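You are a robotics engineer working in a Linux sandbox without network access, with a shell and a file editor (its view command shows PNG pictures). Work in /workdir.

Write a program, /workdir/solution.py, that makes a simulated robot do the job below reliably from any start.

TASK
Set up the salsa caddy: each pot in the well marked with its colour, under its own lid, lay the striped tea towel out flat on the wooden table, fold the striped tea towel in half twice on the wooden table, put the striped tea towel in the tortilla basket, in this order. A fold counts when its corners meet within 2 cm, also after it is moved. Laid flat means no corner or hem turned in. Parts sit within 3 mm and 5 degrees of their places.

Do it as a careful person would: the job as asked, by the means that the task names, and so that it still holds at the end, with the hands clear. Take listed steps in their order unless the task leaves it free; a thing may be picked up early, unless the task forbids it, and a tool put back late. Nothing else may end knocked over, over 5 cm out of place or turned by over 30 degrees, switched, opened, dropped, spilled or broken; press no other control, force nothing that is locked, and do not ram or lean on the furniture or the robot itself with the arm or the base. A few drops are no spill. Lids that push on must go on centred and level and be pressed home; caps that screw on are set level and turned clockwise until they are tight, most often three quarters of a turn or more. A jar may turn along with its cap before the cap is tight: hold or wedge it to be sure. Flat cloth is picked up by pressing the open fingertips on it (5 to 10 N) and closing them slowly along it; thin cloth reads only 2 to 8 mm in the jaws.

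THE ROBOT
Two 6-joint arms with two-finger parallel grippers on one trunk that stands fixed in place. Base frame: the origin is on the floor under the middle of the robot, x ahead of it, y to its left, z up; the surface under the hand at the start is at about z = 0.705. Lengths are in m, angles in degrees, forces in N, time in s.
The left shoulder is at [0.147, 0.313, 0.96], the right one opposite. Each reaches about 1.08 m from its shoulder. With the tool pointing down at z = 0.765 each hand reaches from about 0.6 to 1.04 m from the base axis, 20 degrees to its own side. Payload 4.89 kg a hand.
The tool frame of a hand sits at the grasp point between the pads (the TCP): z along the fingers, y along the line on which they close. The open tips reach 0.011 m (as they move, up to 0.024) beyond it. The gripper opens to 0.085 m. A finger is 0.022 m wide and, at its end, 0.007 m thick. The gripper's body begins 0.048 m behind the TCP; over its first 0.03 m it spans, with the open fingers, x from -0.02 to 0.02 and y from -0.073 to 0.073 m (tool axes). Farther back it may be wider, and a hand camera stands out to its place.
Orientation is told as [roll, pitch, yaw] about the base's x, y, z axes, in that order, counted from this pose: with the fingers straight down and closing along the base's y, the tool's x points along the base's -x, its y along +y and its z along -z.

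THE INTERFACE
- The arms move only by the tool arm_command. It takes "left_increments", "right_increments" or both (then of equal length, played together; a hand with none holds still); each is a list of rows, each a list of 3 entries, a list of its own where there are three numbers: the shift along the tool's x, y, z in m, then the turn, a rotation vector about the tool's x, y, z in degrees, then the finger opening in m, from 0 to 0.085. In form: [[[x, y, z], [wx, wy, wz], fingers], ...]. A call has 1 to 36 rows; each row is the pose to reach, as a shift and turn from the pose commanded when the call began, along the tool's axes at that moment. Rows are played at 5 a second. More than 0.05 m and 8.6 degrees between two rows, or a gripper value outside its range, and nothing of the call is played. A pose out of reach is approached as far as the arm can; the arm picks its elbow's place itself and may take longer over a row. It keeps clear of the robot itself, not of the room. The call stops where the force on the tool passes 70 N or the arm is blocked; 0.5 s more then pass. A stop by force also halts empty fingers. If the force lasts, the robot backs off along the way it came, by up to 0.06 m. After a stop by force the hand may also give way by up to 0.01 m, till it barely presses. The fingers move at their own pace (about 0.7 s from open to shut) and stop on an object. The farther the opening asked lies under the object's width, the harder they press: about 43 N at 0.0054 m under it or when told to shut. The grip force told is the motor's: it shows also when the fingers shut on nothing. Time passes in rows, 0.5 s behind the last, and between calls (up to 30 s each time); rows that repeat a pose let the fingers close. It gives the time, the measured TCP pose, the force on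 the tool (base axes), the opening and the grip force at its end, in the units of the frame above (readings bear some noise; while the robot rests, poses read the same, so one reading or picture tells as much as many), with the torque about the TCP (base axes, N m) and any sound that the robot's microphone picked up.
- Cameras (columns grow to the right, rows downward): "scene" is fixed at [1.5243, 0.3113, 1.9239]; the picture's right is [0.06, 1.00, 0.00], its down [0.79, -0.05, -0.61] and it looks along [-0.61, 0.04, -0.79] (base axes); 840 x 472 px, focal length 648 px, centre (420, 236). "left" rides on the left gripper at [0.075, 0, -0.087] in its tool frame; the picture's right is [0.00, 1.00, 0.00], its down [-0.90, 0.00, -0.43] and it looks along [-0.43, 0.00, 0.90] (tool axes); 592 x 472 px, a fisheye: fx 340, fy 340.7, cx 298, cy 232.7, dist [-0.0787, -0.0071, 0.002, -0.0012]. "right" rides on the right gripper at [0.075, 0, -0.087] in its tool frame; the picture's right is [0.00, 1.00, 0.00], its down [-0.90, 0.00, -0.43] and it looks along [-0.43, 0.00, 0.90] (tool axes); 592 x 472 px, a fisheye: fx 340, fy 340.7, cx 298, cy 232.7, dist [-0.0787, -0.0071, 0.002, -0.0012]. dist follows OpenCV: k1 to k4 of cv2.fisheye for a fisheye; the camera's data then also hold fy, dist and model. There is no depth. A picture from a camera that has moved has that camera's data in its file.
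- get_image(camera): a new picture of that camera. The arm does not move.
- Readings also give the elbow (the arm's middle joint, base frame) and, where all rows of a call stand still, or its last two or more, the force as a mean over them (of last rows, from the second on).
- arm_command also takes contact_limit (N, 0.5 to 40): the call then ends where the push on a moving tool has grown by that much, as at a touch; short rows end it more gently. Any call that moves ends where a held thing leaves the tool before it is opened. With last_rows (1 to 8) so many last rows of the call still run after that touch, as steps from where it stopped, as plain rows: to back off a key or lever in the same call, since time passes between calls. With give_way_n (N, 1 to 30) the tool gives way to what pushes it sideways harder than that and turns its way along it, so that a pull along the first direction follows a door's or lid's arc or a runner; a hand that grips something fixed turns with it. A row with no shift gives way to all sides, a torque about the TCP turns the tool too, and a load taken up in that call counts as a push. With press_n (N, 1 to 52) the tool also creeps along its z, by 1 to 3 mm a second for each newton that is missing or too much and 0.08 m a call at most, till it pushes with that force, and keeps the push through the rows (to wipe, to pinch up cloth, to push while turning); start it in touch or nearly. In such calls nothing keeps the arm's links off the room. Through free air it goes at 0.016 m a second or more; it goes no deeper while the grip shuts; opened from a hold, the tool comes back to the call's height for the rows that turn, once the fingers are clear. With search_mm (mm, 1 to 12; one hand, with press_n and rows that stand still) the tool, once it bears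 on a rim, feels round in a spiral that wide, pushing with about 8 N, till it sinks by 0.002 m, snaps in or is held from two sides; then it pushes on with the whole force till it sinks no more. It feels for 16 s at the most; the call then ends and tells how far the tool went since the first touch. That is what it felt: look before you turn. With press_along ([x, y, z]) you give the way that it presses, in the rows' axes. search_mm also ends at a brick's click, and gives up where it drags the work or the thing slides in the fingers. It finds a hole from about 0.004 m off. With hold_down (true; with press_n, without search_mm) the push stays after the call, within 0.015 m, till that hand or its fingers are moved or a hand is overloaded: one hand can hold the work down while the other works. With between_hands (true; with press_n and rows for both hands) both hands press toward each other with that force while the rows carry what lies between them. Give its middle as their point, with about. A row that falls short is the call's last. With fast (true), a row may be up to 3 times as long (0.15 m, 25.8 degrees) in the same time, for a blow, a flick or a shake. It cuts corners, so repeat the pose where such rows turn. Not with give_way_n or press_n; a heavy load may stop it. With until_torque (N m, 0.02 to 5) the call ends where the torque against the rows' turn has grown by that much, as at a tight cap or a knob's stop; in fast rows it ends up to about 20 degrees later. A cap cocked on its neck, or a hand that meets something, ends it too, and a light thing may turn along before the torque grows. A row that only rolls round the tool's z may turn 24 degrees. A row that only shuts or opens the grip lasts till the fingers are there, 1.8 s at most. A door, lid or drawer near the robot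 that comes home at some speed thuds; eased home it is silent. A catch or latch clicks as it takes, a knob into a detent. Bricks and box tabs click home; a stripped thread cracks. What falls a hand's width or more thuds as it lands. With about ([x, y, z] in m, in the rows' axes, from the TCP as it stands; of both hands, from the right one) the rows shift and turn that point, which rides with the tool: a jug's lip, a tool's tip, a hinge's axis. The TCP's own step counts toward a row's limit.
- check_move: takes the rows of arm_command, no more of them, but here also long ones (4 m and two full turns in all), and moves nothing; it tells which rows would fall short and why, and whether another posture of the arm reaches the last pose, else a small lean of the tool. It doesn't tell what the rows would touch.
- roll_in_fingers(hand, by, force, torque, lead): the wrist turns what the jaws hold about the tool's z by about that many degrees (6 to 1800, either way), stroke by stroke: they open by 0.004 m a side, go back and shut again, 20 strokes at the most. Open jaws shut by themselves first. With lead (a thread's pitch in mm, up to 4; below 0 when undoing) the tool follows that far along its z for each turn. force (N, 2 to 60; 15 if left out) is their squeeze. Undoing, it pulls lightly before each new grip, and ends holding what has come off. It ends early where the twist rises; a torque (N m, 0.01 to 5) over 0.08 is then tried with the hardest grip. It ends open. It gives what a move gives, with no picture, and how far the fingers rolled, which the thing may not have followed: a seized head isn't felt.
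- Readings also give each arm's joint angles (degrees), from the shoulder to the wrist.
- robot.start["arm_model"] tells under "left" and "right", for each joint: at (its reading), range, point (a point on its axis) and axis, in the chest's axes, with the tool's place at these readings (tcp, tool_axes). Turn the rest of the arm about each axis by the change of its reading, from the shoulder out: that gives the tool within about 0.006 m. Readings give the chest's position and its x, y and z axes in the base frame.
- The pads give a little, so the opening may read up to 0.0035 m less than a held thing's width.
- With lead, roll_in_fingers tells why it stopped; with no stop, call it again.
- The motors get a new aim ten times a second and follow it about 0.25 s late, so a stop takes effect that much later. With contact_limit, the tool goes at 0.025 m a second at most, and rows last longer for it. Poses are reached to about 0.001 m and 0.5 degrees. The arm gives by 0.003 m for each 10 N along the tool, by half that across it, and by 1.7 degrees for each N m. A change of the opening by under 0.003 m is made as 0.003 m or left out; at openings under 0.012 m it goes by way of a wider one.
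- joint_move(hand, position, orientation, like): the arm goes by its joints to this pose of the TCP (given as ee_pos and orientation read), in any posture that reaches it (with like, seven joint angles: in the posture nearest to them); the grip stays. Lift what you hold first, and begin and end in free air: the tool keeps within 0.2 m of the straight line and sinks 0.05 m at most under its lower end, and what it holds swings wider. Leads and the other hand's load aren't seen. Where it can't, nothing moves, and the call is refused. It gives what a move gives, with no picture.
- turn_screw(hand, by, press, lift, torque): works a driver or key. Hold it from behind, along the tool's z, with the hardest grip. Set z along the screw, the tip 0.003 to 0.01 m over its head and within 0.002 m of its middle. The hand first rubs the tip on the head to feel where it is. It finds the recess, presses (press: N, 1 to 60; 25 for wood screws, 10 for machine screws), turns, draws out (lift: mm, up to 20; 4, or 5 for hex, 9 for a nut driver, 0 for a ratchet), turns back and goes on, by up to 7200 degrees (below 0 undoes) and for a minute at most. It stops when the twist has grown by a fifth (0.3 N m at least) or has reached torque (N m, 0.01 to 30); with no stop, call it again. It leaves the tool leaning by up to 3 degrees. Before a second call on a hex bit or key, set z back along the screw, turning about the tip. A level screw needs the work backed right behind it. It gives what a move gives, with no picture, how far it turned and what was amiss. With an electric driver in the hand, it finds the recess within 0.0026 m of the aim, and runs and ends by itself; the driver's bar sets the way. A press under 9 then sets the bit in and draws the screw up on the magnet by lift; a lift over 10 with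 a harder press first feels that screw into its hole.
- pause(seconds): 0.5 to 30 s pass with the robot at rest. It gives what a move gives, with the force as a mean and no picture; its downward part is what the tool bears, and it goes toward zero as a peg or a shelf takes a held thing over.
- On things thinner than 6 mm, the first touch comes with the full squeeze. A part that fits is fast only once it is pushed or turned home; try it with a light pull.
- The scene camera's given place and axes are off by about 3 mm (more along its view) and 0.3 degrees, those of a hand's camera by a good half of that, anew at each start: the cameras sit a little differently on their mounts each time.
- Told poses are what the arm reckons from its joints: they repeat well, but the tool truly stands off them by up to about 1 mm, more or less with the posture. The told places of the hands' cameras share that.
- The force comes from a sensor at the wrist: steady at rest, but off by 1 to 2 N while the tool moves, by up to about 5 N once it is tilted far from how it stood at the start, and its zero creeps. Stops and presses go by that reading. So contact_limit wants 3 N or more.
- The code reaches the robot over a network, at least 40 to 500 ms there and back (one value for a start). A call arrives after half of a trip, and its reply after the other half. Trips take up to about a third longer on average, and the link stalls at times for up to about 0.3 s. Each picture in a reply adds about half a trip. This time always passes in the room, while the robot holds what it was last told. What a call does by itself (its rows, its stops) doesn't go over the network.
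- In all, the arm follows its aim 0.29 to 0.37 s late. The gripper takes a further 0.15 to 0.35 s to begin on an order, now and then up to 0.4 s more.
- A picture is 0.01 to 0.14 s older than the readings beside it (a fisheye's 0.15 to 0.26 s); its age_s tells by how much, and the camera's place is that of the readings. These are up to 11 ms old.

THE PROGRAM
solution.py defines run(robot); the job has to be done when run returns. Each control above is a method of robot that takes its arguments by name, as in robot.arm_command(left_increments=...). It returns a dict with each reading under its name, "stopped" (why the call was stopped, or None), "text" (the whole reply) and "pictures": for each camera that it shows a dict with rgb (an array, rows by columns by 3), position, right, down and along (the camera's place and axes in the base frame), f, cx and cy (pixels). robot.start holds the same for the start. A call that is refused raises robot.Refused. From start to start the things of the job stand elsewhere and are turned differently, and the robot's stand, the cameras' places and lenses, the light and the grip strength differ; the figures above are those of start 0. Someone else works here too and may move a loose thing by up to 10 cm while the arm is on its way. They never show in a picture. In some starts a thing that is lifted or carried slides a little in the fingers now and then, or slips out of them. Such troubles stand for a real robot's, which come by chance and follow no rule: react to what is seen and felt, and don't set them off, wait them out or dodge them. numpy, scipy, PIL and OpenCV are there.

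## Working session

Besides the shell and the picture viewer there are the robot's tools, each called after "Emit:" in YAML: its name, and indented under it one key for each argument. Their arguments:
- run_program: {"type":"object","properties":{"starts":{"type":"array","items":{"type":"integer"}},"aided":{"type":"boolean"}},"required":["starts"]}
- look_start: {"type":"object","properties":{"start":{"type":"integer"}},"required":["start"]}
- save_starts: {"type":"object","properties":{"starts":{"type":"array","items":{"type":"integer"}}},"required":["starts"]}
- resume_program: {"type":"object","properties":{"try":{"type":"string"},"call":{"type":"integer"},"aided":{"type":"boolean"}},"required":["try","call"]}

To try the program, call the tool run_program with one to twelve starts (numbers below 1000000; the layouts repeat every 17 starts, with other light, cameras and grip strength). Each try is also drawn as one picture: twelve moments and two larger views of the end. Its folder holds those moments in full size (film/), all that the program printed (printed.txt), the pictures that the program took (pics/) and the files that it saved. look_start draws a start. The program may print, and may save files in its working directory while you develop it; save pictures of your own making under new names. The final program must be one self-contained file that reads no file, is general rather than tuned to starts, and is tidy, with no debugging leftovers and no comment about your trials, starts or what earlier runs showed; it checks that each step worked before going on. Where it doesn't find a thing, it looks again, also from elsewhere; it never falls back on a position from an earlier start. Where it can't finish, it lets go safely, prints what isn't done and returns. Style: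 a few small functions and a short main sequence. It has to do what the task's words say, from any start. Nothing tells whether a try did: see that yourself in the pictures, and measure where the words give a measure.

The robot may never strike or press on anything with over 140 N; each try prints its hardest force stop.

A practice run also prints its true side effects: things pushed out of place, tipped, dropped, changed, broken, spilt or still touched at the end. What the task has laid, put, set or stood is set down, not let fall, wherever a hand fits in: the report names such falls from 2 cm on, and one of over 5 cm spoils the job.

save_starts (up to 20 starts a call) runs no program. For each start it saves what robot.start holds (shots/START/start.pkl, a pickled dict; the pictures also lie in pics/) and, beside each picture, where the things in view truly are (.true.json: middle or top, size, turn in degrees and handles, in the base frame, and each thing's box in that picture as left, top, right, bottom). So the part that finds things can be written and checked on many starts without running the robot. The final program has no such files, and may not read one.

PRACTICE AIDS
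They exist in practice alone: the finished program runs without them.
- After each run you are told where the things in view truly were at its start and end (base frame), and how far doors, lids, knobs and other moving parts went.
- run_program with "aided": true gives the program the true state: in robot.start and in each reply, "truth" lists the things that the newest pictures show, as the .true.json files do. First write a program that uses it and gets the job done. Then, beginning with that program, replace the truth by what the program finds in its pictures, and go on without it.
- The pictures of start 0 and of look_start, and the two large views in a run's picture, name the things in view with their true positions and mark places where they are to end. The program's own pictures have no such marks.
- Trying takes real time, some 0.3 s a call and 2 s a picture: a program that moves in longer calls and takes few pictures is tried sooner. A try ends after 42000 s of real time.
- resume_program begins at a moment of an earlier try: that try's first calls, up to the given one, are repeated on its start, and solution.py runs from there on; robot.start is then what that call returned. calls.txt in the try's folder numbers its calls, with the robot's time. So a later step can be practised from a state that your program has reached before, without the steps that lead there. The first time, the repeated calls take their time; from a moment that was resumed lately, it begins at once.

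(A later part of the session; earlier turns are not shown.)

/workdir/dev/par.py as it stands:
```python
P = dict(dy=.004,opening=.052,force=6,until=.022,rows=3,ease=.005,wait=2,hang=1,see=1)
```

```bash
cd /workdir; ls dev; cat x.sh; cat dev/log.py dev/cfg.py dev/gaps.py dev/full.py
```

```text
base.py
cam.py
cfg.py
data7.py
e1.py
e10.py
e11.py
e13.py
e14.py
e2.py
e20.py
e21.py
e22.py
e23.py
e24.py
e25.py
e26.py
e27.py
e28.py
e29.py
e3.py
e30.py
e31.py
e32.py
e33.py
e34.py
e35.py
e36.py
e37.py
e38.py
e39.py
e4.py
e40.py
e41.py
e42.py
e43.py
e44.py
e45.py
e46.py
e47.py
e6.py
e7.py
e9.py
flat.py
full.py
gaps.py
kin.py
log.py
logs.py
old50b.py
old50c.py
old60.py
old60b.py
old60c.py
old_cloth.py
par.py
reach.py
x.py
#!/bin/bash
# x.sh eNN "dict args"
echo "P = dict($2)" > dev/par.py; python3 build.py dev/log.py dev/x.py dev/gaps.py dev/par.py dev/$1.py


import builtins, os, time
START = int(os.getcwd().split('start')[-1].split('_')[0]) if 'start' in os.getcwd().split('/')[-1] else -1
def print(*a):
    with open('log.txt', 'a') as f: builtins.print(*a, file=f)
def r3(v, n=3): return np.round(np.asarray(v, float), n).tolist()
LIMIT = 3600
class TimeUp(Exception): pass
class Logged:
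    def __init__(s, r): s.r = r; s.start = r.start; s.Refused = r.Refused; s.truth = {}; s.n = 0; s.last = None; s.t0 = time.time(); s.keep(r.start)
    def keep(s, r):
        if 'truth' in r: s.truth = r['truth']
    def things(s, n): return [t for t in s.truth if t['name'] == n]
    def tell(s):
        for t in s.things('striped tea towel'):
            line = f"   TOWEL {t['own_corners']} open {t['lies_open']} top {t['top_z']}".replace(', ', ',')
            if line != s.last: print(line); s.last = line
    def __getattr__(s, name):
        def call(**k):
            if time.time() - s.t0 > LIMIT: raise TimeUp
            r = getattr(s.r, name)(**k); s.n += 1; s.keep(r)
            if name == 'get_image':
                print(f"#{s.n} PIC {k['camera']}")
                if 'truth' in r:
                    import json; json.dump(r['truth'], open(f'truth{s.n:03d}.json', 'w'))
            else:
                for h in SIDE:
                    if h + '_increments' in k or name != 'arm_command':
                        o = {a: b for a, b in k.items() if 'incr' not in a}
                        print(f"#{s.n} t={r['t']:.0f}/{time.time()-s.t0:.0f} {h[0]} {r[h+'_ee_pos']} o={r[h+'_orientation']} F={r[h+'_ft_force']} w={r[h+'_opening']} g={r[h+'_grasp_force']} {o or ''} {(r['stopped'] or '')[:150]}".replace(', ', ','))
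            s.text = r.get('text'); s.tell()
            return r
        return call

LIMIT = 6000
TOWEL_ONLY = lambda s: True
AGAIN = True

def towel_truth(robot): return (robot.things('striped tea towel') or [None])[0]
def gaps(robot):
    t = towel_truth(robot)
    if not t: return None
    c = np.array(t['own_corners']); d = lambda i, j: round(1000 * np.linalg.norm(c[i] - c[j]))
    return [d(0, 1), d(2, 3), d(0, 3), d(1, 2), d(0, 2), d(1, 3)]
def report(robot):
    global print
    plain = print
    def print(*a):
        plain(*a)
        if a and a[0] == 'GRIP' and a[1] == 2 and 'AGAIN' in globals(): robot.get_image(camera='right')
        if a and a[0] == 'FOLDED':
            g = gaps(robot); plain('   GAPS', g)
            if g: builtins.print(f"{'#%d ' % robot.n * (a[1] == 1)}{max(g[:2]) if a[1] == 1 else max(g)}", end=', ' if a[1] < 3 else '; ')
        if a and str(a[0]).startswith(('Stopped', 'The job')): builtins.print(*a)

# dev wrapper: logs every call, reports truth at the checks; TOWEL_ONLY starts skip the pots; AGAIN repeats the towel
_run = run
def run(robot):
    robot = Logged(robot); report(robot)
    if TOWEL_ONLY(START): Salsa.set_up = Salsa.survey
    if AGAIN:
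        once = Towel.put_away
        def put_away(self):
            while True:
                once(self); print('ACCEPTED'); builtins.print('ok', end=' ')
                if time.time() - robot.t0 > LIMIT - 1500: return
                self.fetch(self.look_in_basket())
        Towel.put_away = put_away
    try: _run(robot)
    except TimeUp: builtins.print('TIME UP at', robot.n)
```

```bash
cd /workdir && cat dev/e46.py dev/e45.py; cat zs.py; cat build.py; ls runs | tail -30
```

```text
def run(robot):
    robot, arms, t = begin(robot)
    hem, spine = np.array([0.384 + P.get('inset', .014), 0.1205 + P['dy']]), np.array([0.588, 0.120 + P.get('sdy', 0)])
    S = {'right': To(at(hem, 0), -1, P.get('opening', .05), np.zeros(3)), 'left': To(at(spine, 0), -1, P.get('far', .05), np.array([0, 12., 0]))}
    force = P.get('force', 8)
    arms.move({h: [s._replace(position=at(s.position, TOUCH + r)) for r in (0.1, 0.04)] for h, s in S.items()})
    def gather(hands):
        B = lambda f, **k: arms.move({h: f(h) for h in hands}, **k)
        B(lambda h: [To(at(S[h].position, TOUCH - 0.012), lean=S[h].lean)], step=0.005, contact_limit=4)
        B(lambda h: [To(), To()], press_n=force)
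        B(lambda h: [To(opening=o) for o in np.linspace(S[h].opening, P.get('until', .012), P.get('rows', 3) + 1)[1:]], press_n=force)
        P.get('see') and arms.picture('right'); B(lambda h: [arms.above(h, P.get('ease', 0.003))] * P.get('wait', 0) + [arms.above(h, P.get('ease', 0.003))._replace(opening=0)])
    if P.get('lift') is None: gather(SIDE)
    else:
        gather(['left']); arms.move({'left': [arms.above('left', P['lift'])]}, step=0.015); arms.picture('right')
        gather(['right'])
    say(robot, arms, f'{P} gathered'); arms.picture('right')
    arms.move({h: [To(at(s.position, TOUCH + 0.04), lean=s.lean)] for h, s in S.items()}, step=0.015); say(robot, arms, 'up'); arms.picture('right')
    if P.get('hang'): arms.move({h: [To(at(s.position, TOUCH + 0.19), lean=s.lean)] for h, s in S.items()}, step=0.025); say(robot, arms, 'hang')
def run(robot):
    robot, arms, t = begin(robot); report(robot)
    global FOLDS
    FOLDS = (FOLDS[0], FOLDS[1]._replace(**P.get('fold', {})))
    cloth = Cloth(arms.picture('left'), t.room()).whole()
    line = np.array([cloth.onto_stripe_edge(end) for end in cloth.halving_line(FOLDS[1].insets)]) + (0, P.get('dy', 0))
    carry = t.carry
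    def told(*a, **k):
        carry(*a, **k)
        if t.holding:
            say(robot, arms, 'carried')
            if P.get('short'): arms.picture('right'); raise TimeUp
    t.carry = told
    gather = t.gather
    def seen(*a, **k):
        gather(*a, **{**k, **P.get('gather', {})}); say(robot, arms, f'{P} gathered'); arms.picture('right'); arms.picture('left')
    t.gather = seen
    try: t.fold(line, FOLDS[1])
    except TimeUp: return
    cloth = t.look_closely(); say(robot, arms, f'{r3(cloth.box().size)}')
    if P.get('stow'):
        t.basket = t.find_basket(); t.stow(cloth); cloth = t.look_in_basket().whole(); say(robot, arms, f'{r3(cloth.box().size)}')
import glob,cv2,numpy as np,sys
ims=[]
for r in sys.argv[1:]:
    r,_,k=r.partition(':')
    for f in [f for f in sorted(glob.glob(f'runs/{r}_start*/pics/*t.png')) if '/000_' not in f and (k or 'right' in f)][slice(*eval(k)) if k else slice(None)]:
        im=np.ascontiguousarray(cv2.resize(cv2.imread(f)[190:310,216:376],None,fx=2.2,fy=2.2,interpolation=cv2.INTER_CUBIC)[::-1,::-1]); cv2.putText(im,r+' '+f.split('/')[-1][:5],(2,12),0,.4,(255,0,0)); ims.append(im)
n=min(len(ims),4); ims+=[0*ims[0]]*(-len(ims)%n)
cv2.imwrite('viz/b.png',np.vstack([np.hstack(ims[i:i+n]) for i in range(0,len(ims),n)]))
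import sys,glob
files=[f for f in sorted(glob.glob('src/*.py'))]+sys.argv[1:]
open('solution.py','w').write(''.join(open(f).read() for f in files))
compile(open('solution.py').read(),'solution.py','exec')
047_start39
048_start39
049_start62
049_start63
049_start64
049_start65
049_start66
049_start67
049_start68
049_start69
049_start70
049_start71
049_start72
049_start73
050_start39
051_start39
052_start39
053_start39
054_start39
055_start39
056_start39
057_start39
058_start39
059_start39
060_start39
061_start39
062_start39
063_start39
064_start39
065_start39
```

```bash
cd /workdir
cat dev/x.py; cat runs/052_start39/log.txt | cut -c1-220 | tail -32; ./x.sh e46 "dy=.0035,opening=.072,rows=6,hang=1"
```

```text
# helpers for resumed experiments
colour_gains = lambda picture: np.ones(3)
def begin(robot):
    robot.start.setdefault('pictures', {}); [robot.start['pictures'].setdefault(h, None) for h in SIDE]
    robot = Logged(robot); arms = Arms(robot)
    if not robot.things('wooden table') or not robot.things('striped tea towel'): robot.get_image(camera='left')
    tx, ty, _ = (robot.things('wooden table') or [{'top': (.686, -.136, 0)}])[0]['top']
    t = Towel(arms, Caddy({'red': np.array([tx - .346 + .14, ty + .256 + .33])}, ray(0)))
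    for b in robot.things('tortilla basket'):
        if 'top' in b: t.basket = Box(np.array(b['top'][:2]), b['yaw'] + 90, BASKET)
    return robot, arms, t
def own(robot): return np.array(robot.things('striped tea towel')[0]['own_corners'])
def say(robot, arms, what):
    c = own(robot); V = lambda i, j: np.round(1000 * (c[i] - c[j])).astype(int).tolist(); D = lambda i, j: round(1000 * np.linalg.norm(c[i] - c[j]))
    pairs = [(i, j) for i in range(4) for j in range(i) if D(i, j) < 130]
    builtins.print(f'#{robot.n}', what, 'w', arms.opening('left'), arms.opening('right'), 'z', np.round(1000 * c[:, 2] - 705).astype(int).tolist(), ' '.join(f'{i}{j}:{V(i, j)}'.replace(' ', '') for i, j in pairs))
def pair(middle, angle, half, z=None, lean=0):
    return {hand: To((lambda xy: xy if z is None else at(xy, z))(np.add(middle, side * half * ray(angle))), angle, None, side * lean * at(ray(angle + 90), 0)) for hand, side in SIDE.items()}
def ways(*pairs): return {hand: [p[hand] for p in pairs] for hand in SIDE}
def land(robot, t, middle, angle, half, length, x, lean=0, push=0.035):
    arms, high = t.arms, TOUCH + length + 0.035
    t.carry(ways(pair(middle, angle, half, high, lean)), 0.025); say(robot, arms, 'hang')
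    back = (max(t.edge - 0.05, 0.3), t.y)
    t.carry(ways(*[pair(middle + (back - middle) * k / 4, angle + (90 - angle) * k / 4, half, high, lean) for k in range(1, 5)], pair(back, 90, half, TOUCH + 0.07, lean)), 0.025); say(robot, arms, 'beyond')
    t.carry(ways(pair((t.edge + 0.03, t.y), 90, half, TOUCH + 0.03, lean), pair((t.edge + x - 0.025, t.y), 90, half, TOUCH + 0.025, lean), pair((t.edge + x, t.y), 90, half, TOUCH + 0.008, lean)), 0.02); say(robot, arms, 'drawn')
    arms.move({hand: [To(opening=0.02)] for hand in SIDE})
    arms.move(ways(pair((t.edge + x + push, t.y), 90, half, TOUCH + 0.008, lean)), step=0.012)
    t.rise(); say(robot, arms, 'released')
def nip(robot, t, hand, xy, yaw, force, opening, rows=1, lean=None, until=0.012):
    arms = t.arms; M = lambda *w, **k: arms.move({hand: list(w)}, **k)
    M(*[To(at(xy, TOUCH + r), yaw, opening, lean) for r in (0.08, 0.02)])
    M(arms.above(hand, -0.03), step=0.005, contact_limit=4)
    M(*[To()] * (2 + int(force > 12) * 4), press_n=force); z = arms.position(hand)[2]; f = arms.force(hand)[2]
    M(*[To(opening=o) for o in np.linspace(opening, until, rows + 1)[1:]], press_n=force); w = arms.opening(hand); f2 = arms.force(hand)[2]
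    M(arms.above(hand, 0.003 + 0.0003 * max(force - 8, 0))._replace(opening=0))
    M(arms.above(hand, 0.04), step=0.015)
    say(robot, arms, f'F{force} o{opening} rows{rows} z{z} f{f},{f2} w{w}')
def unnip(t, hand, opening):
    arms = t.arms; M = lambda *w, **k: arms.move({hand: list(w)}, **k)
    M(arms.above(hand, -0.04), step=0.015); M(To(), To(opening=opening), To(), press_n=3); M(arms.above(hand, 0.06))
def tilted(middle, half, rise, lean, tilt, opening=None):
    return {h: w._replace(opening=opening, lean=Rotation.from_matrix(turn([0, tilt, 0]) @ turn(w.lean)).as_rotvec(degrees=True)) for h, w in pair(middle, 90, half, TOUCH + rise, lean).items()}
def draw(robot, t, half, x, lean, tilt=35, y=None):
    arms = t.arms; y = t.y if y is None else y
    t.carry(ways(tilted((t.edge + 0.03, t.y), half, 0.03, lean, 0), tilted((t.edge + x - 0.025, y), half, 0.025, lean, tilt), tilted((t.edge + x, y), half, 0.009, lean, tilt)), 0.02); say(robot, arms, 'drawn')
    arms.move({hand: [To(opening=0.018)] for hand in SIDE}); say(robot, arms, 'opened')
    arms.move(ways(tilted((t.edge + x + 0.04, y), half, 0.035, lean, tilt)), step=0.015)
    t.rise(); say(robot, arms, f"released top {robot.things('striped tea towel')[0]['top_z']}")
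#1 t=152/3 l [0.6516,0.2173,1.0321] o=[0.3,0.0,-0.7] F=[0.1,-0.4,-0.6] w=0.0403 g=0.1  
   TOWEL [[0.385,-0.037,0.706],[0.383,-0.033,0.708],[0.387,0.281,0.708],[0.39,0.278,0.706]] open 0.49 top 0.716
#2 t=156/10 r [0.3968,0.1208,0.7434] o=[0.1,0.2,-1.2] F=[0.1,-0.1,0.7] w=0.0851 g=0.0  
#3 t=158/19 r [0.3977,0.1212,0.7189] o=[0.2,0.2,-1.2] F=[0.4,-0.6,2.5] w=0.0851 g=0.1 {'contact_limit': 3} stopped in row 8 (right hand): the force on the tool changed by as much as was asked; the commanded pose now lies
#4 t=160/27 r [0.3978,0.1211,0.7184] o=[0.2,0.2,-1.2] F=[-1.3,-0.7,8.4] w=0.0858 g=0.1 {'press_n': 8} 
#5 PIC right
#6 t=161/41 r [0.3983,0.1212,0.7217] o=[0.1,0.1,-1.2] F=[1.6,-0.5,9.8] w=0.0765 g=4.4 {'press_n': 8} 
   TOWEL [[0.383,-0.032,0.706],[0.381,-0.028,0.708],[0.385,0.277,0.708],[0.389,0.274,0.706]] open 0.49 top 0.717
#7 PIC right
#8 t=163/55 r [0.3983,0.1213,0.7244] o=[0.1,-0.1,-1.2] F=[1.4,-0.5,9.7] w=0.0675 g=3.7 {'press_n': 8} 
   TOWEL [[0.381,-0.027,0.706],[0.379,-0.023,0.708],[0.383,0.273,0.708],[0.386,0.27,0.706]] open 0.48 top 0.722
#9 PIC right
#10 t=165/70 r [0.3983,0.1211,0.7267] o=[0.1,-0.2,-1.2] F=[1.6,0.4,7.4] w=0.0582 g=2.8 {'press_n': 8} 
   TOWEL [[0.379,-0.022,0.706],[0.377,-0.018,0.708],[0.38,0.267,0.708],[0.383,0.265,0.706]] open 0.48 top 0.727
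#11 PIC right
#12 t=168/91 r [0.3982,0.1215,0.7301] o=[0.0,0.1,-1.2] F=[0.9,-0.5,8.3] w=0.04 g=2.2 {'press_n': 8} 
   TOWEL [[0.375,-0.011,0.706],[0.373,-0.007,0.708],[0.374,0.257,0.708],[0.378,0.255,0.706]] open 0.46 top 0.736
#13 PIC right
#14 t=170/112 r [0.3979,0.121,0.7314] o=[0.2,-0.3,-1.3] F=[1.1,-0.2,8.3] w=0.0195 g=1.9 {'press_n': 8} 
   TOWEL [[0.371,0.0,0.706],[0.369,0.004,0.708],[0.367,0.245,0.708],[0.371,0.242,0.706]] open 0.45 top 0.738
#15 PIC right
```

Emit:
resume_program:
  try: "036_start39"
  call: 74
  aided: true

```text
start 39: the program ran to its end; ended at 170 s after 9 calls; force stops 0; side effects: taco towel is still touched; picture: runs/066_start39/film.png
truly, at the start (base frame, m): salsa pot middle [0.668, 0.537, 0.738], turned 88.0 degrees; salsa lid middle [0.574, 0.394, 0.726], turned -50.0 degrees; salsa pot middle [0.686, 0.415, 0.738], turned -78.0 degrees; salsa lid middle [0.568, 0.658, 0.726], turned 167.0 degrees; salsa pot middle [0.668, 0.665, 0.736], turned 127.0 degrees; salsa lid middle [0.57, 0.539, 0.728], turned -133.0 degrees; striped tea towel middle [0.519, 0.18, 0.73], its own corners [[0.504, 0.141, 0.706], [0.494, 0.3, 0.706], [0.535, 0.242, 0.706], [0.531, 0.019, 0.706]], 22% lying open; wooden table top [0.686, -0.136, 0.705], turned 0.0 degrees; tortilla basket top [0.79, 0.19, 0.709], turned -87.0 degrees; salsa caddy middle [0.467, 0.52, 0.717], turned -90.0 degrees; salsa pot board middle [0.635, 0.531, 0.709], turned -87.0 degrees; coffee mill crank middle [0.69, -0.337, 0.903], turned to 0.0 degrees (shut 0.0, open 360.0); tortilla basket middle [0.79, 0.19, 0.725], turned -87.0 degrees
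truly, at the end (base frame, m): salsa pot middle [0.668, 0.537, 0.738], turned 88.0 degrees; salsa lid middle [0.574, 0.394, 0.726], turned -50.0 degrees; salsa pot middle [0.686, 0.415, 0.738], turned -78.0 degrees; salsa lid middle [0.568, 0.658, 0.726], turned 167.0 degrees; salsa pot middle [0.668, 0.665, 0.736], turned 127.0 degrees; salsa lid middle [0.57, 0.539, 0.728], turned -133.0 degrees; striped tea towel middle [0.509, 0.121, 0.812], its own corners [[0.455, 0.12, 0.706], [0.4, 0.117, 0.748], [0.377, 0.121, 0.772], [0.494, 0.193, 0.706]], 12% lying open; wooden table top [0.686, -0.136, 0.705], turned 0.0 degrees; tortilla basket top [0.824, 0.185, 0.709], turned -90.0 degrees; tortilla basket middle [0.824, 0.185, 0.725], turned -90.0 degrees; coffee pad middle [0.8, -0.175, 0.723], turned 0.0 degrees; coffee pad middle [0.8, -0.175, 0.711], turned 0.0 degrees; coffee mill middle [0.69, -0.27, 0.788], turned -90.0 degrees; coffee mill drawer middle [0.668, -0.27, 0.737], slid to 0.0 (shut 0.0, open 0.075); teal gym shorts middle [0.47, -0.283, 0.74], its own corners (two of the hem, then the upper outer ends) [[0.519, -0.294, 0.706], [0.514, -0.177, 0.706], [0.403, -0.164, 0.71], [0.38, -0.312, 0.707]], the middle of its top edge [0.449, -0.206, 0.706], 18% lying open
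truly, parts that move: coffee mill crank turns from 0 (shut) to 360 (open) degrees: 0 at the start, 0 to 0 on the way, 0 at the end; coffee mill drawer slides from 0 (shut) to 75 (open) mm: 0 at the start, 0 to 0 on the way, 0 at the end
#5 {'dy': 0.0035, 'opening': 0.072, 'rows': 6, 'hang': 1} gathered w 0.0045 0.0096 z [1, 3, 3, 1] 10:[-5,11,2] 32:[3,-2,-2]
#7 up w 0.0045 0.009 z [1, 3, 3, 1] 10:[-4,10,2] 32:[4,-2,-2]
#9 hang w 0.0045 0.009 z [1, 43, 67, 1] 10:[-53,-2,42] 20:[-75,3,66] 21:[-22,5,24] 30:[41,75,0] 31:[94,77,-42]
```

```bash
cd /workdir && python3 zs.py 066 052 053 061 && cat runs/066_start39/log.txt | cut -c1-200
```

```text
#1 t=154/7 l [0.5885,0.1209,0.7717] o=[-0.1,11.8,-0.6] F=[0.8,0.1,0.4] w=0.0499 g=0.1  
#1 t=154/7 r [0.3974,0.1241,0.7714] o=[-0.2,0.1,-0.7] F=[0.8,-0.1,0.1] w=0.0733 g=0.2  
   TOWEL [[0.385,-0.037,0.706],[0.383,-0.033,0.708],[0.387,0.281,0.708],[0.39,0.278,0.706]] open 0.49 top 0.716
#2 t=157/17 l [0.5892,0.1208,0.7291] o=[-0.1,11.8,-0.6] F=[-0.1,0.7,0.6] w=0.0499 g=0.8 {'contact_limit': 4} stopped in row 11 (left hand): the force on the tool changed by as much as was asked; the c
#2 t=157/17 r [0.3979,0.1232,0.7278] o=[-0.2,0.1,-0.7] F=[0.6,0.3,-0.3] w=0.0733 g=0.1 {'contact_limit': 4} stopped in row 11 (left hand): the force on the tool changed by as much as was asked; the co
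#3 t=159/33 l [0.5885,0.1209,0.7289] o=[0.0,11.5,-0.6] F=[-0.6,0.9,8.9] w=0.0506 g=1.5 {'press_n': 8} 
#3 t=159/33 r [0.3978,0.1237,0.7235] o=[-0.1,0.1,-1.2] F=[0.0,-0.2,4.0] w=0.072 g=0.7 {'press_n': 8} 
   TOWEL [[0.384,-0.035,0.706],[0.383,-0.031,0.708],[0.387,0.281,0.708],[0.39,0.278,0.706]] open 0.49 top 0.716
#4 t=164/87 l [0.5897,0.1214,0.732] o=[0.1,11.6,-0.8] F=[0.7,1.5,8.4] w=0.0109 g=1.3 {'press_n': 8} 
#4 t=164/87 r [0.3978,0.1247,0.7317] o=[0.0,0.0,-1.2] F=[0.6,1.4,9.1] w=0.0144 g=12.2 {'press_n': 8} 
   TOWEL [[0.381,-0.013,0.706],[0.377,-0.002,0.708],[0.383,0.257,0.708],[0.386,0.255,0.706]] open 0.43 top 0.727
#5 t=165/110 l [0.5885,0.1211,0.732] o=[0.0,12.0,-0.8] F=[0.1,1.0,2.8] w=0.0045 g=11.1  
#5 t=165/110 r [0.3977,0.124,0.7322] o=[0.3,-0.1,-0.8] F=[1.4,0.7,3.1] w=0.0096 g=33.5  
   TOWEL [[0.382,-0.016,0.706],[0.377,-0.005,0.708],[0.383,0.254,0.708],[0.386,0.252,0.706]] open 0.43 top 0.726
#6 PIC right
#7 t=167/140 l [0.5877,0.1202,0.7694] o=[-0.2,12.4,-0.8] F=[0.2,0.4,-0.7] w=0.0045 g=10.3  
#7 t=167/140 r [0.3976,0.1228,0.7701] o=[0.2,-0.1,-0.8] F=[0.5,-0.5,-0.8] w=0.009 g=31.9  
   TOWEL [[0.386,-0.015,0.706],[0.382,-0.005,0.708],[0.374,0.239,0.708],[0.378,0.237,0.706]] open 0.42 top 0.764
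#8 PIC right
#9 t=170/170 l [0.5877,0.1201,0.9196] o=[-0.2,12.4,-0.8] F=[0.3,0.5,-1.2] w=0.0045 g=9.9  
#9 t=170/170 r [0.3979,0.1227,0.9204] o=[0.2,-0.1,-0.8] F=[1.1,-0.7,-0.8] w=0.009 g=31.5  
   TOWEL [[0.453,0.118,0.706],[0.4,0.116,0.748],[0.378,0.121,0.772],[0.494,0.193,0.706]] open 0.12 top 0.914
```

View /workdir/viz/b.png

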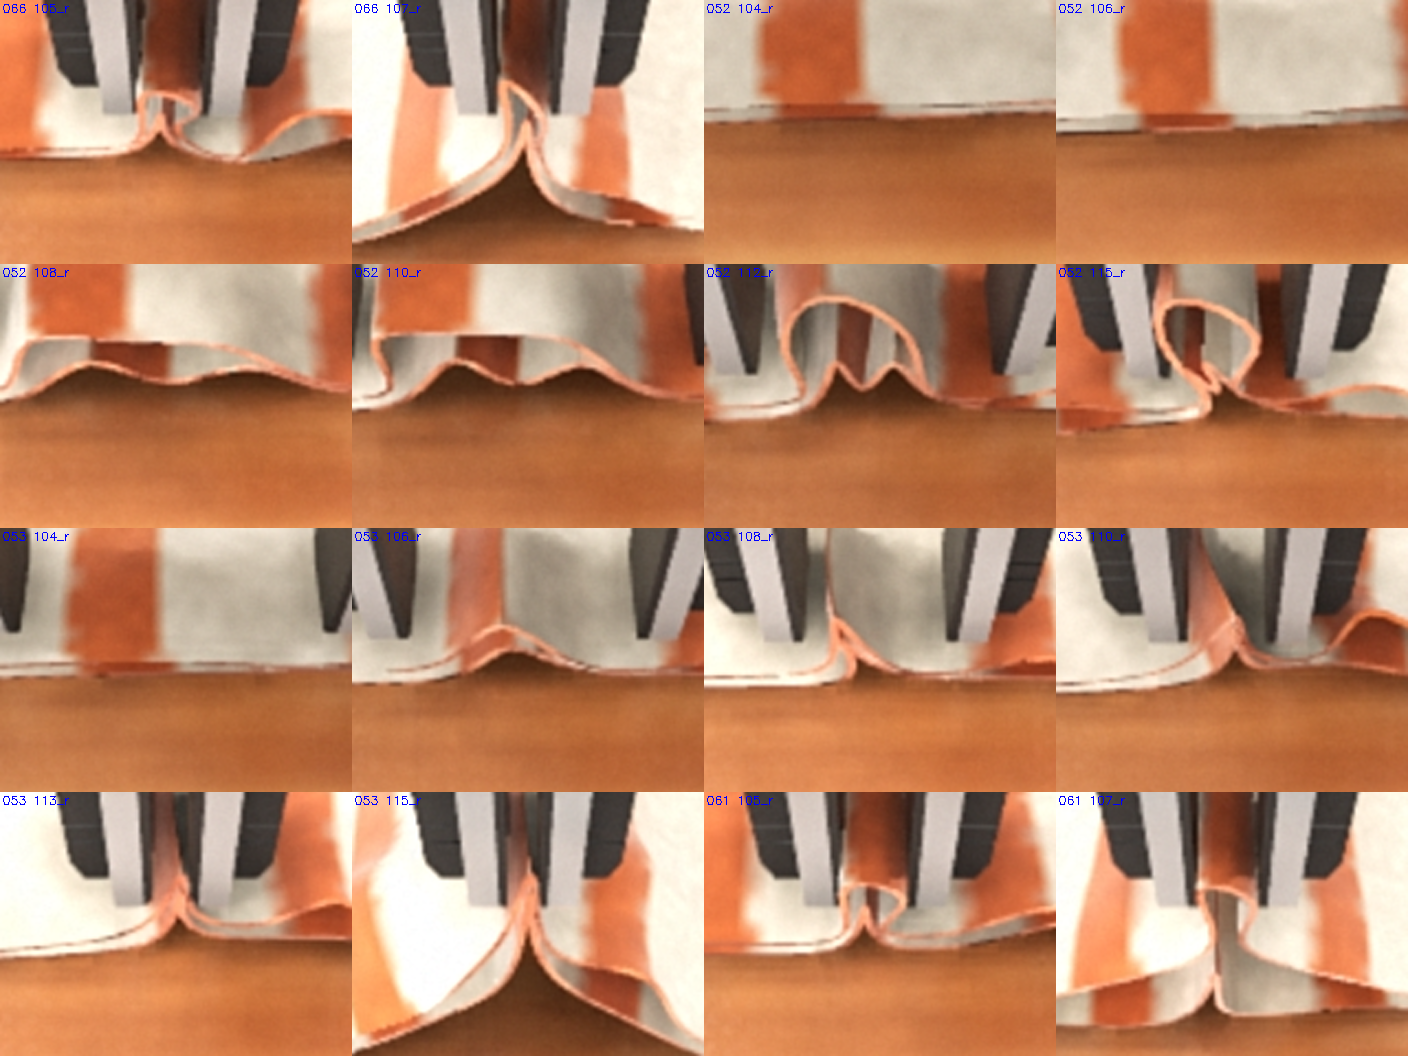

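```bash
cd /workdir
cat runs/036_start39/calls.txt | sed -n 55,80p | cut -c1-150; cat runs/036_start39/log.txt | cut -c1-170 | head -50; cat dev/e35.py | head -30; cat dev/kin.py | head -60
```

```text
55 111.6 s arm_command
56 112.8 s arm_command
57 115.6 s arm_command
58 116.5 s arm_command
59 116.7 s get_image
60 120.3 s arm_command
61 123.1 s arm_command
62 124.3 s arm_command
63 126.3 s arm_command
64 127.8 s arm_command
65 129.2 s arm_command
66 137.0 s arm_command
67 141.2 s arm_command
68 142.8 s arm_command
69 144.2 s arm_command
70 145.4 s arm_command
71 148.6 s arm_command
72 148.8 s get_image
73 150.5 s arm_command
74 150.7 s get_image
75 154.3 s arm_command
76 157.1 s arm_command
77 158.3 s arm_command
78 159.9 s arm_command
79 161.7 s arm_command
80 163.1 s arm_command
#1 t=116/2 l [0.5149,0.1194,1.1606] o=[-0.4,-0.2,-0.4] F=[-0.2,-0.1,0.2] w=0.0851 g=0.1  
#1 t=116/2 r [0.4596,-0.2997,1.0807] o=[-0.6,0.3,0.0] F=[0.5,-0.3,0.2] w=0.0851 g=0.2  
   TOWEL [[0.389,-0.108,0.709],[0.372,0.322,0.706],[0.68,0.342,0.706],[0.692,-0.089,0.706]] open 0.97 top 0.719
#2 PIC left
#3 t=120/10 l [0.6716,0.1209,0.7722] o=[-0.2,-0.1,3.8] F=[0.0,0.3,0.8] w=0.04 g=0.0  
#3 t=120/10 r [0.3941,0.1022,0.7696] o=[-0.2,0.3,4.2] F=[0.4,0.2,0.7] w=0.0397 g=0.0  
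#4 t=123/18 l [0.672,0.1209,0.7313] o=[-0.2,-0.1,3.9] F=[0.4,-0.2,-0.1] w=0.04 g=0.0 {'contact_limit': 4} stopped in row 10 (right hand): the force on the tool changed by
#4 t=123/18 r [0.3946,0.1023,0.7294] o=[-0.1,0.3,4.2] F=[0.6,-0.8,0.9] w=0.04 g=0.4 {'contact_limit': 4} stopped in row 10 (right hand): the force on the tool changed by 
#5 t=124/24 l [0.6722,0.1207,0.729] o=[-0.1,-0.2,3.9] F=[-1.4,0.3,6.5] w=0.04 g=0.5 {'press_n': 6} 
#5 t=124/24 r [0.3948,0.1019,0.7292] o=[-0.1,0.2,4.2] F=[-0.4,-0.5,4.4] w=0.04 g=0.5 {'press_n': 6} 
#6 t=126/36 l [0.673,0.1213,0.7307] o=[-0.1,0.0,3.9] F=[0.6,1.0,6.3] w=0.0112 g=0.7 {'press_n': 6} 
#6 t=126/36 r [0.3952,0.1024,0.731] o=[0.0,0.1,4.2] F=[0.5,1.6,6.8] w=0.0122 g=0.7 {'press_n': 6} 
   TOWEL [[0.39,-0.1,0.709],[0.369,0.308,0.706],[0.683,0.329,0.706],[0.699,-0.074,0.706]] open 0.94 top 0.719
#7 t=128/47 l [0.6723,0.1211,0.7312] o=[-0.1,-0.1,3.9] F=[-0.3,-0.1,2.1] w=0.0029 g=8.2  
#7 t=128/47 r [0.3951,0.1013,0.7315] o=[-0.2,0.2,4.2] F=[0.0,0.0,0.7] w=0.0029 g=4.1  
   TOWEL [[0.39,-0.1,0.709],[0.37,0.302,0.706],[0.682,0.322,0.706],[0.699,-0.072,0.706]] open 0.92 top 0.721
#8 t=129/58 l [0.672,0.1213,0.7607] o=[-0.2,-0.1,3.9] F=[0.7,-0.2,-0.7] w=0.0029 g=8.0  
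#8 t=129/58 r [0.3947,0.102,0.7613] o=[-0.2,0.1,4.2] F=[1.2,0.2,-0.9] w=0.0029 g=3.5  
   TOWEL [[0.39,-0.094,0.709],[0.371,0.296,0.706],[0.682,0.317,0.706],[0.699,-0.07,0.706]] open 0.9 top 0.748
#9 t=137/114 l [0.2982,0.2584,0.7982] o=[-0.1,0.2,90.1] F=[0.0,-0.1,-0.4] w=0.0029 g=7.8  
#9 t=137/114 r [0.2997,-0.0182,0.8015] o=[0.2,0.6,89.6] F=[0.5,0.3,0.2] w=0.0029 g=4.7  
   TOWEL [[0.313,-0.04,0.576],[0.297,-0.035,0.573],[0.307,0.276,0.572],[0.307,0.269,0.572]] open 0.07 top 0.789
#10 t=141/147 l [0.5857,0.2586,0.74] o=[0.0,0.2,90.1] F=[-0.3,0.2,0.0] w=0.0029 g=8.3  
#10 t=141/147 r [0.5841,-0.0195,0.7392] o=[0.0,0.5,89.6] F=[0.2,-0.5,0.1] w=0.0029 g=3.9  
   TOWEL [[0.385,-0.037,0.706],[0.383,-0.033,0.708],[0.387,0.281,0.708],[0.39,0.278,0.706]] open 0.48 top 0.729
#11 t=143/157 l [0.5855,0.2586,0.7399] o=[-0.1,0.2,90.1] F=[0.2,0.2,0.1] w=0.0198 g=0.0  
#11 t=143/157 r [0.5839,-0.0196,0.7392] o=[-0.1,0.5,89.6] F=[0.0,-0.4,0.1] w=0.0198 g=0.0  
   TOWEL [[0.385,-0.037,0.706],[0.383,-0.033,0.708],[0.387,0.281,0.708],[0.39,0.278,0.706]] open 0.49 top 0.725
#12 t=144/165 l [0.6204,0.2586,0.7392] o=[0.0,0.2,90.1] F=[-0.1,0.3,-0.1] w=0.0198 g=0.1  
#12 t=144/165 r [0.6191,-0.0202,0.7393] o=[0.0,0.5,89.6] F=[0.1,0.8,-0.1] w=0.0198 g=0.0  
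   TOWEL [[0.385,-0.037,0.706],[0.383,-0.033,0.708],[0.387,0.281,0.708],[0.39,0.278,0.706]] open 0.49 top 0.716
#13 t=145/169 l [0.6201,0.2584,0.8286] o=[-0.1,0.2,90.1] F=[0.6,-0.5,-0.5] w=0.0198 g=0.1  
#13 t=145/169 r [0.6192,-0.0191,0.8286] o=[-0.1,0.5,89.6] F=[0.7,-0.5,-0.2] w=0.0198 g=0.0  
#14 t=149/174 l [0.5157,0.1199,1.1596] o=[-0.1,0.0,-0.3] F=[0.5,0.9,-1.0] w=0.0848 g=0.1  
#14 t=149/174 r [0.4587,-0.2988,1.0816] o=[-0.5,0.2,-0.2] F=[0.7,0.3,-0.1] w=0.0851 g=0.0  
#15 PIC left
#16 t=150/180 l [0.5127,0.1116,1.0055] o=[-0.2,0.1,-0.2] F=[0.3,-0.2,0.2] w=0.0848 g=0.0  
#16 t=150/180 r [0.4591,-0.2982,1.0818] o=[-0.4,0.1,-0.2] F=[0.4,0.3,-0.1] w=0.0851 g=0.0  
#17 PIC left
FOLDED 1 [0.222, 0.318]
   GAPS [5, 5, 315, 314, 318, 311]
#18 t=154/188 l [0.5878,0.1163,0.7717] o=[0.2,19.9,-0.3] F=[0.3,0.1,0.2] w=0.0496 g=0.1  
#18 t=154/188 r [0.3974,0.1181,0.772] o=[0.0,-19.9,-0.4] F=[0.3,0.9,1.3] w=0.0506 g=0.0  
#19 t=157/198 l [0.5877,0.1164,0.7298] o=[0.1,19.8,-0.3] F=[-0.3,0.6,0.9] w=0.0499 g=0.2 {'contact_limit': 4} stopped in row 10 (left hand): the force on the tool changed
#19 t=157/198 r [0.3982,0.1181,0.7303] o=[0.0,-19.9,-0.3] F=[0.1,0.5,2.5] w=0.0506 g=0.4 {'contact_limit': 4} stopped in row 10 (left hand): the force on the tool changed
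#20 t=158/205 l [0.5872,0.1166,0.7294] o=[-0.1,19.6,-0.3] F=[0.8,0.3,7.3] w=0.0499 g=1.1 {'press_n': 6} 
#20 t=158/205 r [0.3981,0.1181,0.73] o=[0.1,-20.0,-0.4] F=[-0.3,0.6,5.4] w=0.0506 g=0.8 {'press_n': 6} 
#21 t=160/219 l [0.5874,0.116,0.7325] o=[-0.3,19.7,-0.4] F=[-0.2,-0.2,7.7] w=0.0115 g=4.6 {'press_n': 6} 
#21 t=160/219 r [0.3982,0.1186,0.7331] o=[0.2,-20.1,-0.4] F=[-0.4,-0.7,8.6] w=0.0134 g=6.6 {'press_n': 6} 
   TOWEL [[0.383,-0.016,0.706],[0.382,-0.012,0.708],[0.387,0.261,0.708],[0.391,0.259,0.706]] open 0.44 top 0.732
def run(robot):
    robot, arms, t = begin(robot); report(robot)
    cloth = Cloth(arms.picture('left'), t.room()).whole(); near, far = cloth.halving_line(0.014); way = unit(far - near); angle = heading(way); side = at(ray(angle + 90), 0)
    middle, half = (near + far) / 2, np.linalg.norm(far - near) / 2
    L = lambda *w, **k: arms.move({'left': list(w)}, **k); R = lambda *w, **k: arms.move({'right': list(w)}, **k)
    t.pinch(pair(middle, angle, half, lean=20), opening=0.05); say(robot, arms, 'pinched'); arms.picture('right')
    t.carry(ways(pair(middle, angle, half, TOUCH + 0.05, 20)), 0.01); say(robot, arms, 'tent'); arms.picture('right')
    R(To(opening=0.045)); say(robot, arms, 'open'); arms.picture('right')
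    R(arms.above('right', -0.025), step=0.01); say(robot, arms, 'down'); arms.picture('right')
    R(To(opening=0)); say(robot, arms, 'shut'); arms.picture('right')
    R(arms.above('right', 0.012)); arms.picture('right')
    high = TOUCH + WIDE / 2 + 0.035; back = np.array([0.3, t.y]); 
    def P(xy, a, z): 
        p = pair(xy, a, half, z, 20); p['right'] = p['right']._replace(position=p['right'].position - 0.013 * UP); return p
    t.carry(ways(*[P(middle + (back - middle) * k / 4, angle + (90 - angle) * k / 4, high) for k in range(5)], P(back, 90, TOUCH + 0.07)), 0.025); say(robot, arms, 'beyond')
    draw(robot, t, half, 0.21, 20, 20)
    t.look()
import numpy as np, pickle
from scipy.spatial.transform import Rotation as Rot
from scipy.optimize import least_squares
DOWN = np.diag([-1.0, 1.0, -1.0])
def ori(roll=0, pitch=0, yaw=0):
    return Rot.from_euler('xyz', [roll, pitch, yaw], degrees=True).as_matrix() @ DOWN
S = pickle.load(open('/workdir/shots/0/start.pkl', 'rb'))
M = S['arm_model']; CH = np.array(S['chest position'])
IDX = [0, 1, 3, 4, 5, 6]
def fk(h, q):
    m = M[h]; R = np.eye(3); t = np.zeros(3); pts = []
    for i, a in zip(IDX, q):
        p = np.array(m['point'][i]); ax = np.array(m['axis'][i])
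        pts.append(R @ p + t + CH)
        r = Rot.from_rotvec(ax * np.radians(a - m['at'][i])).as_matrix()
        t = t + R @ (p - r @ p); R = R @ r
    return R @ np.array(m['tcp']) + t + CH, R @ np.array(m['tool_axes']).T, np.array(pts)
def ik(h, p, R, q0=None):
    m = M[h]; q0 = np.array([m['at'][i] for i in IDX]) if q0 is None else q0
    lo = np.array([m['range'][i][0] for i in IDX]); hi = np.array([m['range'][i][1] for i in IDX])
    def f(q):
        a, A, _ = fk(h, q)
        return np.r_[a - p, .3 * Rot.from_matrix(A.T @ R).as_rotvec()]
    r = least_squares(f, np.clip(q0, lo + .01, hi - .01), bounds=(lo, hi))
    return r.x, np.linalg.norm(r.fun)
if __name__ == '__main__':
    np.set_printoptions(precision=3, suppress=True)
    print(fk('right', [37.4, 59.7, 61.2, 120.9, 89.7, 37.3]))
    for h, p, o in [('right', [.567, .221, 1.132], (0, 0, 0)), ('right', [.55, .1, 1.25], (45, 0, 0)), ('right', [.55, .1, 1.25], (0, 0, 0)),('right', [.55, .1, 1.25], (60, 0, 0)),
                    ('left', [.55, .3, 1.25], (0, 0, 0)), ('left', [.96, .19, .74], (0, 0, 0)), ('left', [.96, .19, .74], (0, -20, 0)), ('left', [.25, .4, .8], (0, 0, 0)),('left', [.3, .35, 1.0], (0, 0, 0)), ('right', [.25, -.05, .8], (0, 0, 0)), ('left', [.467, .45, .76], (0, 0, 0))]:
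        q, e = ik(h, np.array(p), ori(*o)); print(h, p, o, q, round(e, 4))
```

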